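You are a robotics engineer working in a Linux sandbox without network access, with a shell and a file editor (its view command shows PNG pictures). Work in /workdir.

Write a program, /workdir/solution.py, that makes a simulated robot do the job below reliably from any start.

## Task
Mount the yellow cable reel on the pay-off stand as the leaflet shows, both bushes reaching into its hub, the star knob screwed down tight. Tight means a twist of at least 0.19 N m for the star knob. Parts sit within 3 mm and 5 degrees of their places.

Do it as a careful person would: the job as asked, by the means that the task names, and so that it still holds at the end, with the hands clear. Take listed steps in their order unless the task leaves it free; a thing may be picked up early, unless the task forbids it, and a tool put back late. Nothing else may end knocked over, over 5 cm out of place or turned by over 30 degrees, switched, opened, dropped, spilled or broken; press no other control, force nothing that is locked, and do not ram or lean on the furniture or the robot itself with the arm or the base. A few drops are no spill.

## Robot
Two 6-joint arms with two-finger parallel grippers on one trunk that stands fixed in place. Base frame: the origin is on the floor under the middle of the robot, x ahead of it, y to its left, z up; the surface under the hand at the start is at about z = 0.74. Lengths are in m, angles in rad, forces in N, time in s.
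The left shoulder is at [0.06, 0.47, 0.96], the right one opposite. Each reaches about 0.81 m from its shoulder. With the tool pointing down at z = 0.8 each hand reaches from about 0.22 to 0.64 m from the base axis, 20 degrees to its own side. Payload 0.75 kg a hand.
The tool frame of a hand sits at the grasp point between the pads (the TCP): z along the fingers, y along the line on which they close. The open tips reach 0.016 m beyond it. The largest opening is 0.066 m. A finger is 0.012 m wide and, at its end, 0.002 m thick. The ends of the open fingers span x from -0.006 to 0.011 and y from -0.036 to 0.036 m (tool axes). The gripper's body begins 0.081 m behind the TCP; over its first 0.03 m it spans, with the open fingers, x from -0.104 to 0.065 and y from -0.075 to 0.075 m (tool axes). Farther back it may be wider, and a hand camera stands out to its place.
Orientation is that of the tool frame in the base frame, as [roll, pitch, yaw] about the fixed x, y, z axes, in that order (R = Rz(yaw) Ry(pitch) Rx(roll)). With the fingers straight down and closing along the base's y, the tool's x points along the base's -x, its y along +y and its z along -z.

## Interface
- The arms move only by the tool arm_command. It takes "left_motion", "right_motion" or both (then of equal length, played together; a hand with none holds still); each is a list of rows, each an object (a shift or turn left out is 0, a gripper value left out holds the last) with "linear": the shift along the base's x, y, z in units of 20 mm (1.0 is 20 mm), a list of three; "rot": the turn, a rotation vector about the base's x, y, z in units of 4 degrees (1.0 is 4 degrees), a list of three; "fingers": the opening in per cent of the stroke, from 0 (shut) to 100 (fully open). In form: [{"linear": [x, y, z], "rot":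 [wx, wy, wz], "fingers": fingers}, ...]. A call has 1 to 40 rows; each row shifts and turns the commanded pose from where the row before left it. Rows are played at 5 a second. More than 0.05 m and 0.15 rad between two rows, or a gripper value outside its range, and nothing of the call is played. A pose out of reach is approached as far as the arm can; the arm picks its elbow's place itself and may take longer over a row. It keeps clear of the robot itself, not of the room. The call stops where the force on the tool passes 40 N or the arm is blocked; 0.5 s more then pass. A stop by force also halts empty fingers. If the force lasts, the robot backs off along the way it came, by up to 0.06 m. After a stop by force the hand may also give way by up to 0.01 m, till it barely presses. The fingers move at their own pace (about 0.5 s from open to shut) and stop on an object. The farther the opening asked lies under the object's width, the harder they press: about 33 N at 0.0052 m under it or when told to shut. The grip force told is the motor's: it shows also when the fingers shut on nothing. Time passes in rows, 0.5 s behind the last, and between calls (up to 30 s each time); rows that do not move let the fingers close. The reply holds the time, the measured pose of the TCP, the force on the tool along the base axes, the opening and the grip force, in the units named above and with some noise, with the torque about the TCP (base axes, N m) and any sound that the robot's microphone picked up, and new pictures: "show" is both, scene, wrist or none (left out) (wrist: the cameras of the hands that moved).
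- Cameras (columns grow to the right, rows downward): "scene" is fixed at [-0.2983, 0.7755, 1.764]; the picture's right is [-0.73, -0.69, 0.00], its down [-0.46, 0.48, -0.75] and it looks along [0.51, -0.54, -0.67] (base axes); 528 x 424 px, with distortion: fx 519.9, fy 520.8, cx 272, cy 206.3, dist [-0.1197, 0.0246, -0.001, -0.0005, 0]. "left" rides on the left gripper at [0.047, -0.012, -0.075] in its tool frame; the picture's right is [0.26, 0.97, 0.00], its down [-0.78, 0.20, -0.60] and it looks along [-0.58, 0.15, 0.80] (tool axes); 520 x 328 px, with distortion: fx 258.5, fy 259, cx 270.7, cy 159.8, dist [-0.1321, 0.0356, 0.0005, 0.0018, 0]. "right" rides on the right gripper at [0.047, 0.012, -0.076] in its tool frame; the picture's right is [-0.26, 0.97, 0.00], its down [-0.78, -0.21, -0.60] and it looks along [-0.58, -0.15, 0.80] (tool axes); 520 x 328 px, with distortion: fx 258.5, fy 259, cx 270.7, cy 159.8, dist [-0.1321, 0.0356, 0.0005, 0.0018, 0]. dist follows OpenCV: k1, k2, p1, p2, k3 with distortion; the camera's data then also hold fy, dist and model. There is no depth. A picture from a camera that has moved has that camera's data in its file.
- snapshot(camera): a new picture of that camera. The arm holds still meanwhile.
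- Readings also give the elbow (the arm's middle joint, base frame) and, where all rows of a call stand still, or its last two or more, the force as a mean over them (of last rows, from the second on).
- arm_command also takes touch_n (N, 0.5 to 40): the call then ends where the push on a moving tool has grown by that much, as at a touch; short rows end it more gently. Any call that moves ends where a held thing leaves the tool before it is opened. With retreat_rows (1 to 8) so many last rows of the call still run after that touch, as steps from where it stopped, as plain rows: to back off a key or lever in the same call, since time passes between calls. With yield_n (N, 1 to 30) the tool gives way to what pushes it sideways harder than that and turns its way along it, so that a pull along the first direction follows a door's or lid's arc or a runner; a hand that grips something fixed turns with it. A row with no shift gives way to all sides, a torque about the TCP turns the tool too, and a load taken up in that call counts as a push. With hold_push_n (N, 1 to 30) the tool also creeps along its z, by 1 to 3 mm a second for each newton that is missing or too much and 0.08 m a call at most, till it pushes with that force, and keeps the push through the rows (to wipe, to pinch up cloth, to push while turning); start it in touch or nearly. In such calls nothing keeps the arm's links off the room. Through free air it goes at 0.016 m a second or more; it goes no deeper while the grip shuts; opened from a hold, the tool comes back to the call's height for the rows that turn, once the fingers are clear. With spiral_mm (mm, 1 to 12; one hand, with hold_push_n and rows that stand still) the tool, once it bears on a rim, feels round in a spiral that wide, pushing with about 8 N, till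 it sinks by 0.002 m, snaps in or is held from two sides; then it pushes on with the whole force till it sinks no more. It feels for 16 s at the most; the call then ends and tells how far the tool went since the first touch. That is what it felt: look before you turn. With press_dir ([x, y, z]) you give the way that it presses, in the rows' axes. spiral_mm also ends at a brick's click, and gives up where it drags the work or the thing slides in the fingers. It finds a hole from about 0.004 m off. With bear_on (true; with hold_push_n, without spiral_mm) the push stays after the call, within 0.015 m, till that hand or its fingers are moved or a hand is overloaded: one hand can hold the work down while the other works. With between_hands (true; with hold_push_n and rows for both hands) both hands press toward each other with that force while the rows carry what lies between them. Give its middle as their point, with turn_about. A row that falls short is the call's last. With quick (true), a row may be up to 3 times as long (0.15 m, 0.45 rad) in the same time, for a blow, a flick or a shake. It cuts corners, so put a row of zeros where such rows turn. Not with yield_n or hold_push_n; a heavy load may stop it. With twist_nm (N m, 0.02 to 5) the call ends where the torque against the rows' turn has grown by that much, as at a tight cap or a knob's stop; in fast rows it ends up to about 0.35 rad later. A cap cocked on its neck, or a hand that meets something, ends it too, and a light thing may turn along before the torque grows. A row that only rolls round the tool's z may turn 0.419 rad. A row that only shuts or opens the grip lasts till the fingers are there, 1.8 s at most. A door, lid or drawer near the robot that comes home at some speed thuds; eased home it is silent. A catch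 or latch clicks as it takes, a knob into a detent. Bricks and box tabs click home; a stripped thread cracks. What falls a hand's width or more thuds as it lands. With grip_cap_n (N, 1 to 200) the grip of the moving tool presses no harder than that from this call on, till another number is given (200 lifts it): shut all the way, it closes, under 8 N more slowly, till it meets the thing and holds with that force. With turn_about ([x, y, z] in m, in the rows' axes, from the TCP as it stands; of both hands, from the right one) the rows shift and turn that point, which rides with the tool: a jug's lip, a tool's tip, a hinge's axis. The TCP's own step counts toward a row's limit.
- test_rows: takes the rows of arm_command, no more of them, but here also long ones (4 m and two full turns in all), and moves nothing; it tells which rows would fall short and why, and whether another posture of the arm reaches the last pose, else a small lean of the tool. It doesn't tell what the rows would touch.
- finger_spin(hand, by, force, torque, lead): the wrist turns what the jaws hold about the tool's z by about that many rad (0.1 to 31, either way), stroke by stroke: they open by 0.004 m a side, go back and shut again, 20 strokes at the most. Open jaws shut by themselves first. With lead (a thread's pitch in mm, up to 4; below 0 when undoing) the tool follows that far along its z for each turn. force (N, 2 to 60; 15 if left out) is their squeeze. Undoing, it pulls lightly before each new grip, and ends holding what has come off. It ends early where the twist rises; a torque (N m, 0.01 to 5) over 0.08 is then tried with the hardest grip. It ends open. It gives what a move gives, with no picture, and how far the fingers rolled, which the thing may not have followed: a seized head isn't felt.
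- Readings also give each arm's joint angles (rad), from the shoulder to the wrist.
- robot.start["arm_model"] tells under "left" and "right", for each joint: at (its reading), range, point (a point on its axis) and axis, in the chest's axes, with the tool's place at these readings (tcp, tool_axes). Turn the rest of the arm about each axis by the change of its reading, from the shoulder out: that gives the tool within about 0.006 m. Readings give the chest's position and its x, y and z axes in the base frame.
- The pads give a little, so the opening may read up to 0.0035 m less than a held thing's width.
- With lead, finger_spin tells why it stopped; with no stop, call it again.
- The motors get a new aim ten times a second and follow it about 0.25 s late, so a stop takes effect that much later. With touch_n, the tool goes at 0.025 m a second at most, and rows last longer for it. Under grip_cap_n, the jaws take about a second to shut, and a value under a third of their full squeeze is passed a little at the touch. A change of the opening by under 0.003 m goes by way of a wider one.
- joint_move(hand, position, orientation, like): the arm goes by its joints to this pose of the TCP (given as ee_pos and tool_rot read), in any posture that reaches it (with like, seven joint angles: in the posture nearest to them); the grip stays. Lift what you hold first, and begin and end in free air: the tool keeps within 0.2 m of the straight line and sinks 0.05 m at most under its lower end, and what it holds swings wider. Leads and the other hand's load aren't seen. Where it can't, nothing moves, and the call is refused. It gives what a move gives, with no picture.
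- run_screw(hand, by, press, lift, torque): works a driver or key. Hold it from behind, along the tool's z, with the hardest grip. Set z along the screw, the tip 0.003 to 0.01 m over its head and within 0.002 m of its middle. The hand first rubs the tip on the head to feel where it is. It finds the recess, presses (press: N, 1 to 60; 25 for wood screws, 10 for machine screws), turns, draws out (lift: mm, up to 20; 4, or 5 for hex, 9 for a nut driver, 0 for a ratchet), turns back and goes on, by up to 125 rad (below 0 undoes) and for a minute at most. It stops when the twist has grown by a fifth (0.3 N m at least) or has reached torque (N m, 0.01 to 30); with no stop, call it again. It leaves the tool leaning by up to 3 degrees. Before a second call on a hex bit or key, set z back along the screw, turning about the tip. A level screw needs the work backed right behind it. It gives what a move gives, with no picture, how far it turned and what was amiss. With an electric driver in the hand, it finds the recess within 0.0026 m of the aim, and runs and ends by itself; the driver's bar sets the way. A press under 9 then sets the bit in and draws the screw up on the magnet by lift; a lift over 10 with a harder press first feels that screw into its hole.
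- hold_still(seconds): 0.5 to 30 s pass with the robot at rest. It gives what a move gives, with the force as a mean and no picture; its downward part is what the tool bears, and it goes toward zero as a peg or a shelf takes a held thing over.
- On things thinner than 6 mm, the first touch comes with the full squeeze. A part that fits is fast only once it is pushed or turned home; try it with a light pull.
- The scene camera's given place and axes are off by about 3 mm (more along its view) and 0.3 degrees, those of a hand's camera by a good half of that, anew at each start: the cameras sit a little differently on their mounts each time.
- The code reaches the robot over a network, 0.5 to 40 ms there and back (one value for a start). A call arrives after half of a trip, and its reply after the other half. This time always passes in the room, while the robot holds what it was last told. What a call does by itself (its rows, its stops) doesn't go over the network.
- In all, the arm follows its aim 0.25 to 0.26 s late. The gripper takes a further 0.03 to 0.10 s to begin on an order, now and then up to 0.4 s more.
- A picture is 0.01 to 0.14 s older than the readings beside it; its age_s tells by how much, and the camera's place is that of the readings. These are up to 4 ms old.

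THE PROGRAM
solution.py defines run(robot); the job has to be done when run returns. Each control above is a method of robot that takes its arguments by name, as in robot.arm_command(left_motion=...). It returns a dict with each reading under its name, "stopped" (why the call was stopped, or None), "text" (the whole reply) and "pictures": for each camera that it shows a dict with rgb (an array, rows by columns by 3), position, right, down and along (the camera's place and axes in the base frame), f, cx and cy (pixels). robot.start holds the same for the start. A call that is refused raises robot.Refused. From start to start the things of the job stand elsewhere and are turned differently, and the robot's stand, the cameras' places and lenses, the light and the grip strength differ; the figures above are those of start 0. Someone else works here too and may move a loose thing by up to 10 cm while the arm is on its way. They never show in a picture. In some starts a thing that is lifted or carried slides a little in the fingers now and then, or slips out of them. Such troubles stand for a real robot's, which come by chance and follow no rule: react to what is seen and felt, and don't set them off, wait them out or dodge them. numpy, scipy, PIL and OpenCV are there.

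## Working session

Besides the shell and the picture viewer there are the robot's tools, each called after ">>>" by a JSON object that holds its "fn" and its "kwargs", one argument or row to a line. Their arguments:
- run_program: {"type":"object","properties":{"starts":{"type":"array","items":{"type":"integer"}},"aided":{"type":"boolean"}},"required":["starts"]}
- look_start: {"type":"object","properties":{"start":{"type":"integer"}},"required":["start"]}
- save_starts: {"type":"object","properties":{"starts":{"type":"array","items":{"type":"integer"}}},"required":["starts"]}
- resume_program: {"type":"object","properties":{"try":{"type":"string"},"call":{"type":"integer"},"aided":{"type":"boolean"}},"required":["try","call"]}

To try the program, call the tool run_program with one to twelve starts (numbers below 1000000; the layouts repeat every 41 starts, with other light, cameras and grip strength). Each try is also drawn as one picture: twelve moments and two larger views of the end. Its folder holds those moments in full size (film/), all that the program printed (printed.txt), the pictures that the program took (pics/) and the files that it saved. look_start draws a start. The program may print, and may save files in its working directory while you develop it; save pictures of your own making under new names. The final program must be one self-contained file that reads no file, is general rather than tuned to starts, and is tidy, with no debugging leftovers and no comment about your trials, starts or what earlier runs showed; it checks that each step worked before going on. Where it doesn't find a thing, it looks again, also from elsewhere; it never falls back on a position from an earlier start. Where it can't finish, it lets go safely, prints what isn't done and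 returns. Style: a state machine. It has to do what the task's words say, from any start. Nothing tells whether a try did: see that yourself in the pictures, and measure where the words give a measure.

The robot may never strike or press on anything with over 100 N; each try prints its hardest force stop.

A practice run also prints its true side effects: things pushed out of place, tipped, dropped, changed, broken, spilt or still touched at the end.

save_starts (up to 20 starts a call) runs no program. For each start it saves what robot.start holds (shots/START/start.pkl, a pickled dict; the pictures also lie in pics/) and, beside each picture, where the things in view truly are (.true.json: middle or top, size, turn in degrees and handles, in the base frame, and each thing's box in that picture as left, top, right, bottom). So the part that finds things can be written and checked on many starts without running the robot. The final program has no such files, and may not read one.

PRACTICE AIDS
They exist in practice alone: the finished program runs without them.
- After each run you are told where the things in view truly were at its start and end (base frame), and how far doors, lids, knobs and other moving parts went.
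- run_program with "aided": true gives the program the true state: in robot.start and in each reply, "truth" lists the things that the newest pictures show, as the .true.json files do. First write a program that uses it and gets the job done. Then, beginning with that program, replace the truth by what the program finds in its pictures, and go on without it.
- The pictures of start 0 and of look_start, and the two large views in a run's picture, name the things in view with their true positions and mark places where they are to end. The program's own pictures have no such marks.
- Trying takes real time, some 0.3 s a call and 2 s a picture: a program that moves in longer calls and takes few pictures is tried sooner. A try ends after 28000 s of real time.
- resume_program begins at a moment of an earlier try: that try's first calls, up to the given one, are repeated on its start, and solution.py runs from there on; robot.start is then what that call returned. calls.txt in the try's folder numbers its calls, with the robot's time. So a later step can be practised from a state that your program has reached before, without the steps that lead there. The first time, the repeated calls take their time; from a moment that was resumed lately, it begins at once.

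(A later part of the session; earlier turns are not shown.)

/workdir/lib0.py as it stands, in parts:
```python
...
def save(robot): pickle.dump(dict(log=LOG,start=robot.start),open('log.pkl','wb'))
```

View /workdir/view/a.png

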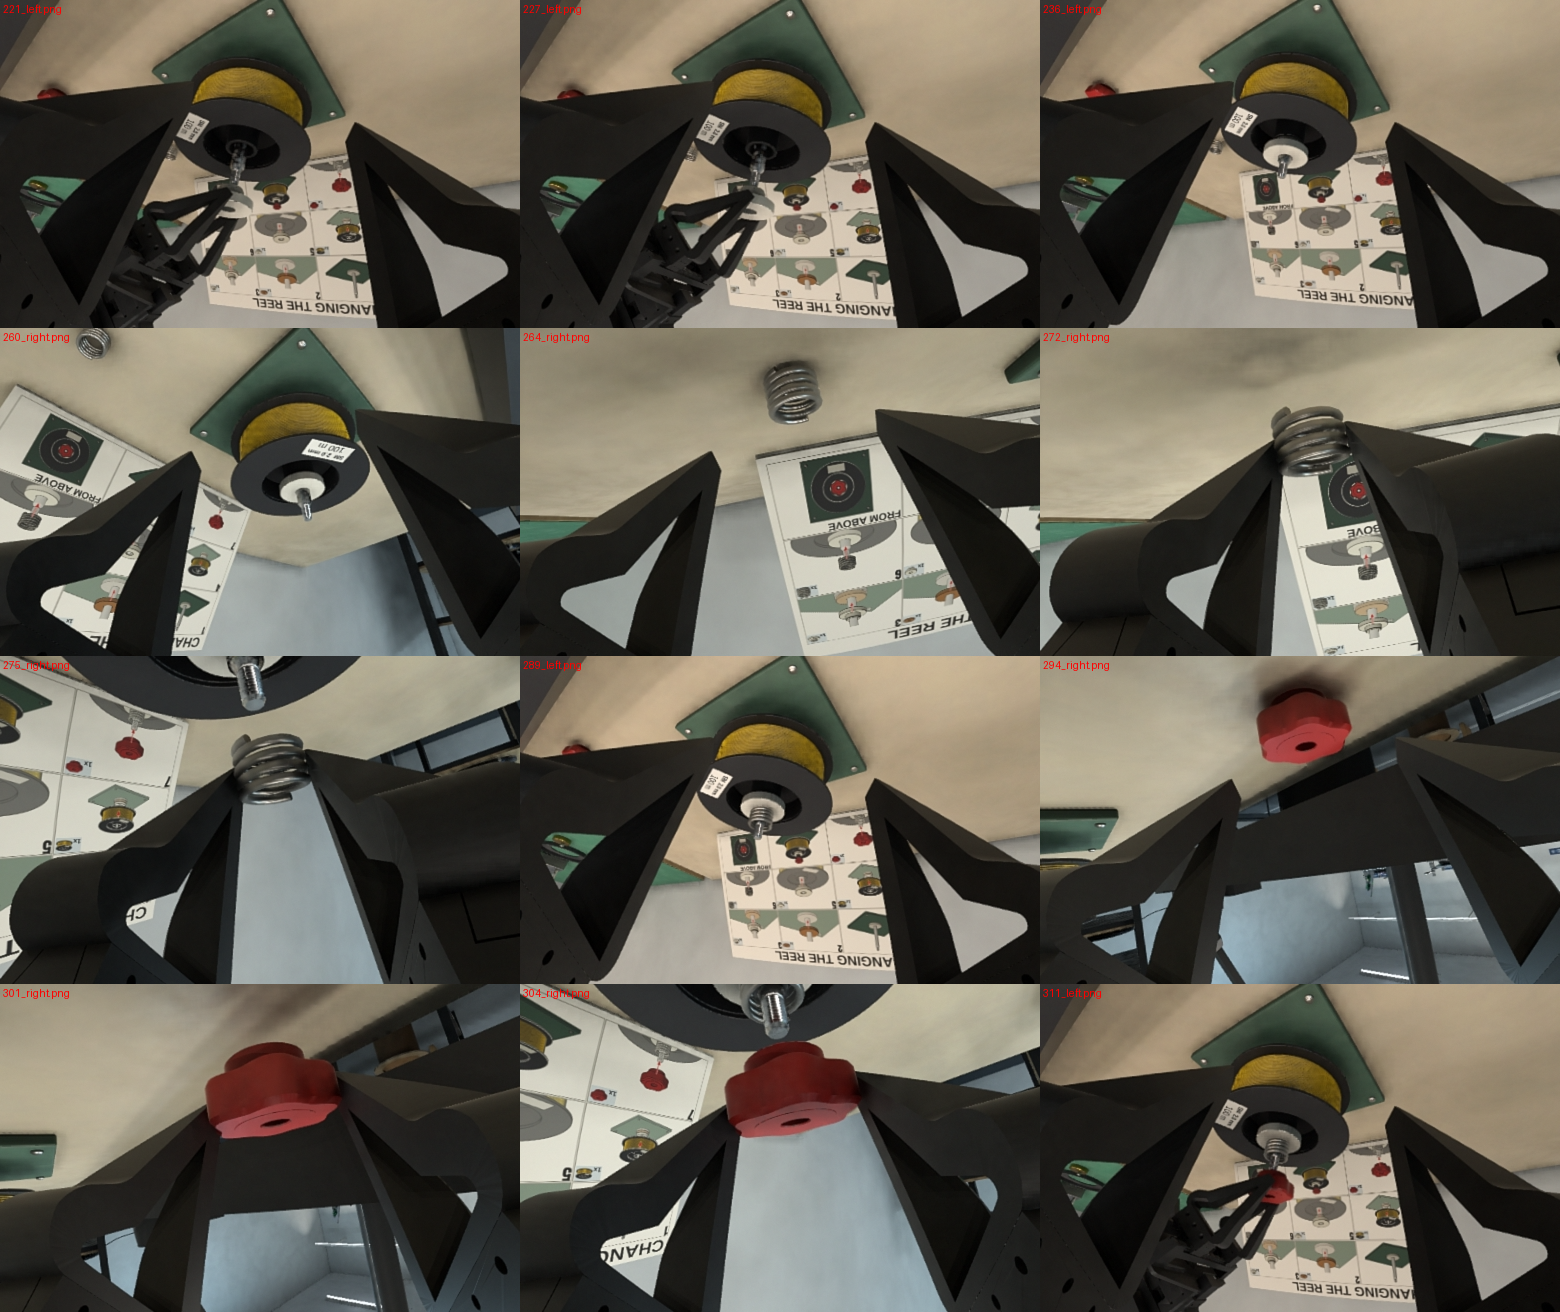

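```bash
cd /workdir; python - <<'E'
from PIL import Image, ImageDraw
fs=[('059_start733','370_left'),('059_start733','386_right')]+[('059_start700',n+'_right') for n in '298 307 329 338 343 362 387 411 436 460 484 506 514 536 542 561'.split()]
W,H=390,246
sh=Image.new('RGB',(W*4,H*4+500))
for k,(r,n) in enumerate(fs):
    i=Image.open(f'runs/{r}/pics/{n}.png').convert('RGB')
    if k<2:
        i=i.resize((780,492),Image.LANCZOS); ImageDraw.Draw(i).text((3,3),r+' '+n,fill=(255,0,0)); sh.paste(i,(k*780,0))
    else:
        i=i.resize((W,H),Image.LANCZOS); ImageDraw.Draw(i).text((3,3),n,fill=(255,0,0)); sh.paste(i,(((k-2)%4)*W,500+((k-2)//4)*H))
sh.save('view/a.png')
E
```

```text
(no output)
```

View /workdir/view/a.png

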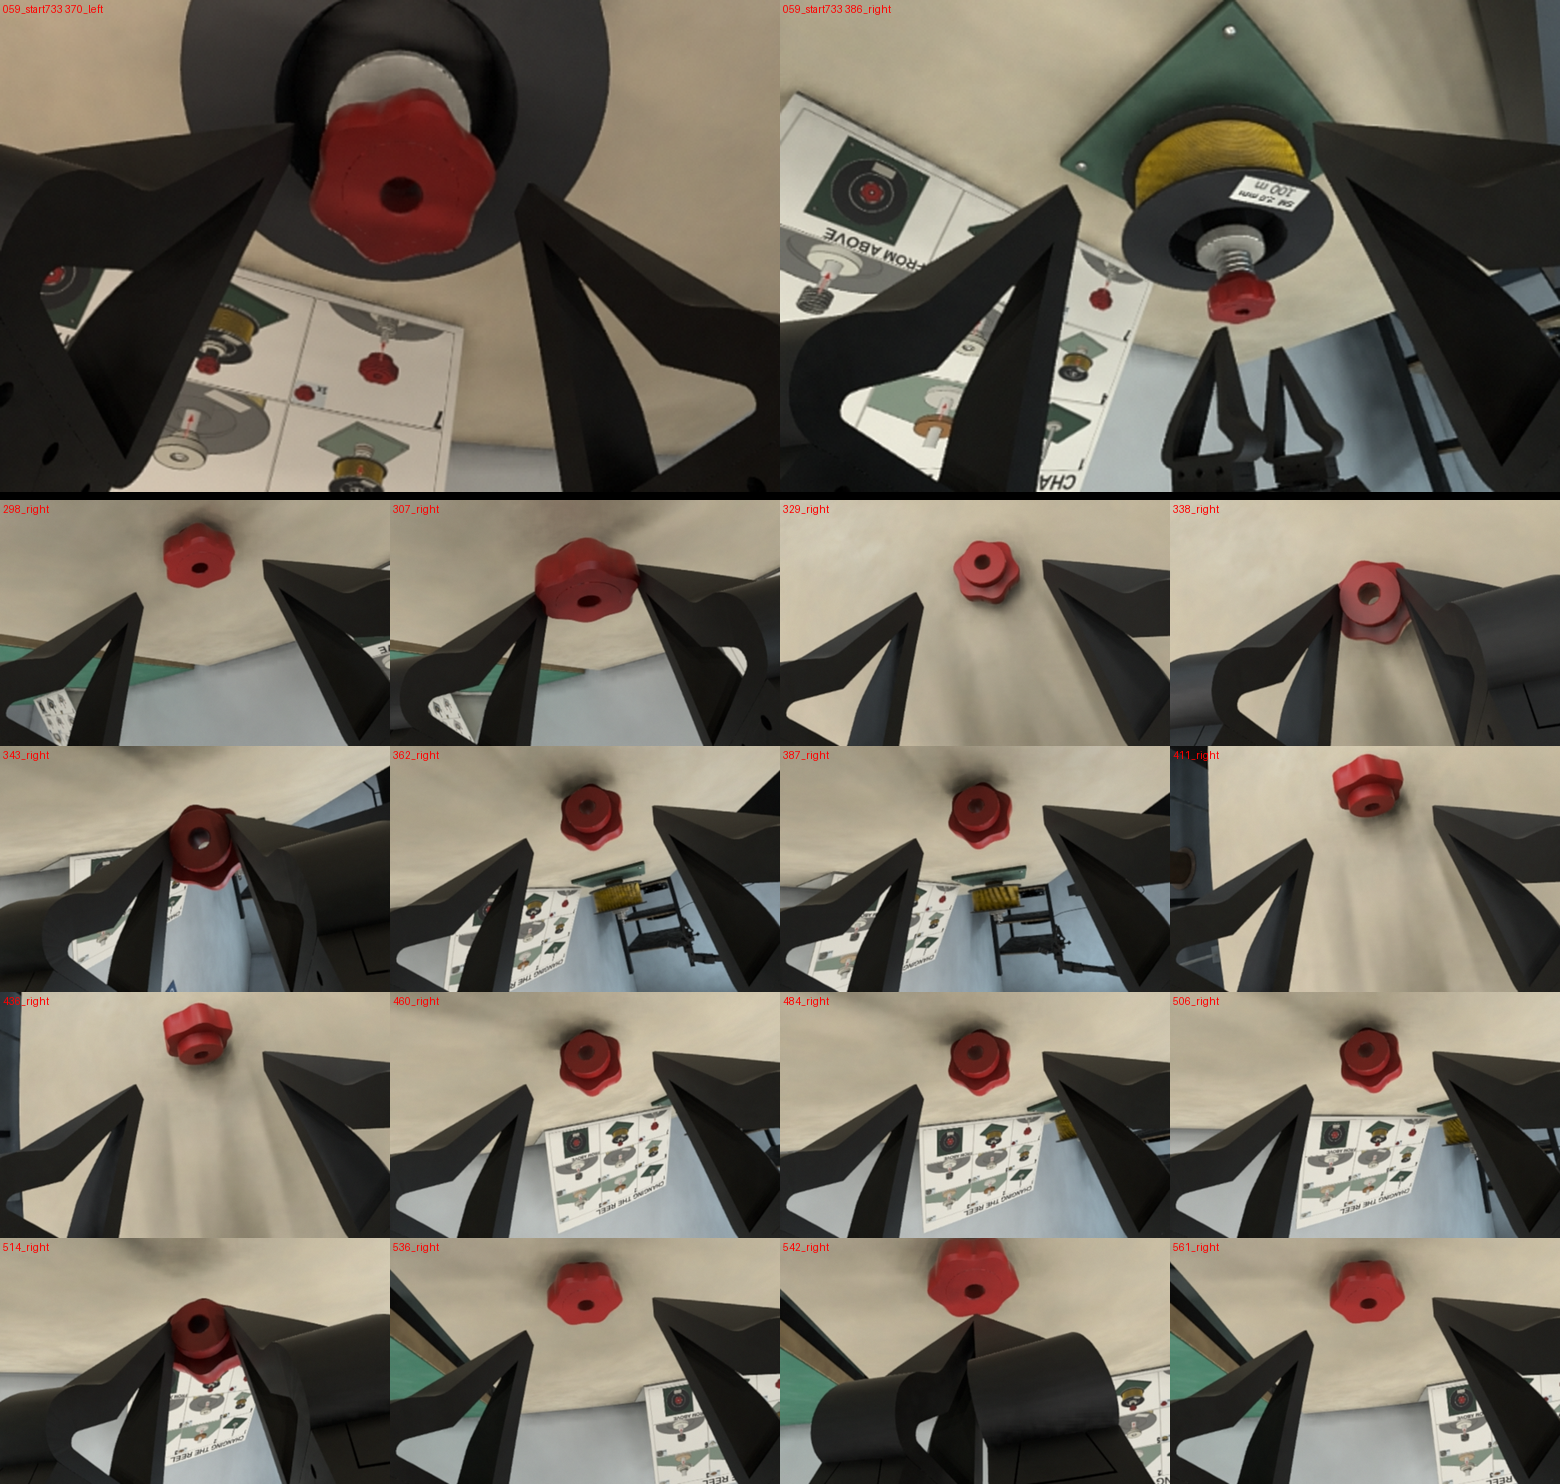

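```bash
cd /workdir; cmp solution.py runs/059_start733/solution.py && echo "same as tested"; python -m py_compile solution.py && echo compiles; grep -n -E "^(import|from) " solution.py; echo "--- leftovers?"; grep -n -i -E "open\(|imwrite|imread|\.save\(|np\.load|pickle|truth|RESUME|debug|todo|start [0-9]+|earlier run" solution.py; echo "--- prints"; grep -n "print(" solution.py; echo '--- tighten'; grep -n -i -E "twist|tight" solution.py | head -30; sed -n 1,25p solution.py; tail -45 solution.py
```

```text
same as tested
compiles
8:from collections import namedtuple
9:from functools import partial
10:from itertools import islice, product, takewhile
12:import cv2
13:import numpy as np
14:from scipy.ndimage import gaussian_filter1d
--- leftovers?
--- prints
1622:                print(f"Trouble: {trouble}.")
1899:        print(f"The {part.name} is nowhere to be seen.")
2059:        print(f"The {part.name} is not on the spindle.")
2069:        print(f"The {part.name} is {'mounted' if part.mounted else 'stuck above its seat'}.")
2187:            print(f"The star knob is turned down with a twist of {twist:.2f} N m.")
2199:        print("The reel is mounted and the star knob is tight.")
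2226:                print(f"Trouble: {trouble}.")
2228:        print("Not done: " + (", ".join(left) or "clearing the hands") + ".")
--- tighten
1:"""Mount the cable reel on its pay-off stand and screw the star knob tight.
1588:# The twist at which the knob is left, as the motors read it with their own friction.
1589:TIGHT_TWIST = 0.6
1603:    the star knob   carry -> start_knob <-> try_knob -> screw <-> tighten -> inspect
2147:        """Turn the knob down stroke by stroke, with a light grip, until its twist rises."""
2160:            self.stroke(-half, fingers=0.0, free=False, twist_nm=0.2, grip_cap_n=15)
2168:                return self.tighten
2169:        raise Trouble("the star knob turns without getting tight")
2171:    def tighten(self):
2172:        """With the hardest grip, turn the knob on in small steps until it is tight."""
2182:            if arm.torque[2] > TIGHT_TWIST or arm.stopped:
2184:        twist = arm.torque[2]
2186:        if twist > TIGHT_TWIST:
2187:            print(f"The star knob is turned down with a twist of {twist:.2f} N m.")
2192:        """See that the tight knob is right down, and clear the hands."""
2199:        print("The reel is mounted and the star knob is tight.")
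"""Mount the cable reel on its pay-off stand and screw the star knob tight.

The leaflet's order on the spindle, from below: cork disc, bush with its neck up, reel, bush with
its neck down, spring, star knob. Things are found in the hands' pictures by their colours and then
measured by fitting their outlines; pictures of the stand also calibrate both arms. One hand carries
each part onto the spindle while the other watches from the side. Job is the state machine.
"""
from collections import namedtuple
from functools import partial
from itertools import islice, product, takewhile

import cv2
import numpy as np
from scipy.ndimage import gaussian_filter1d

MM = 1e-3
DEG = np.pi / 180
UP = np.array([0.0, 0.0, 1.0])
TABLE_Z = 0.74


# ---------------------------------------------------------------- poses

def rotation(vector):
    return cv2.Rodrigues(np.asarray(vector, float))[0]
        if self.carries():
            self.setbacks += 1
            if self.plan.stop is not None:
                self.room.barred.append(self.plan.stop[:3, 3])
            if self.plan.stop is not None or self.setbacks > 2:
                self.plan_spare_place()
            return self.onward()
        at_spindle = self.room.on_spindle(self.part.pose) if self.part.pose is not None else (
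            level_distance(self.arm.pose[:3, 3], self.room.foot) < 40 * MM)
        self.let_go(self.arm.opening + 10 * MM)
        return self.check if at_spindle else self.search

    def give_up(self):
        """Set down what is held, clear the hands and tell what is left to do."""
        steps = [self.set_aside] + [partial(self.park, arm) for arm in (self.arm, self.watcher)]
        for step in steps:
            try:
                step()
            except (Trouble, self.robot.Refused) as trouble:
                print(f"Trouble: {trouble}.")
        left = [part.name for part in self.room.parts if not part.mounted]
        print("Not done: " + (", ".join(left) or "clearing the hands") + ".")
        return None

    def set_aside(self):
        """Leave a held part on the spindle if it is threaded, or else on the table."""
        if self.carries() and not self.threaded():
            self.plan_spare_place()
            self.put_down()
        elif self.held is not None:
            self.let_go(self.part.opening)

    def plan_spare_place(self):
        """Change the plan so that the held part is put down at a free place."""
        for place in free_places(self.room, self.part, [self.arm]):
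            grip = best_grip(self.room, self.arm, self.part, place, self.plan.grip.lean, MARGINS[1], taking=False)
            if grip:
                self.plan = self.plan._replace(stop=place, stop_yaw=grip.yaw)
                return
        raise Trouble(f"there is no room to put the {self.part.name} down")


def run(robot):
    job = Job(robot)
    job.run(job.calibrate)
```

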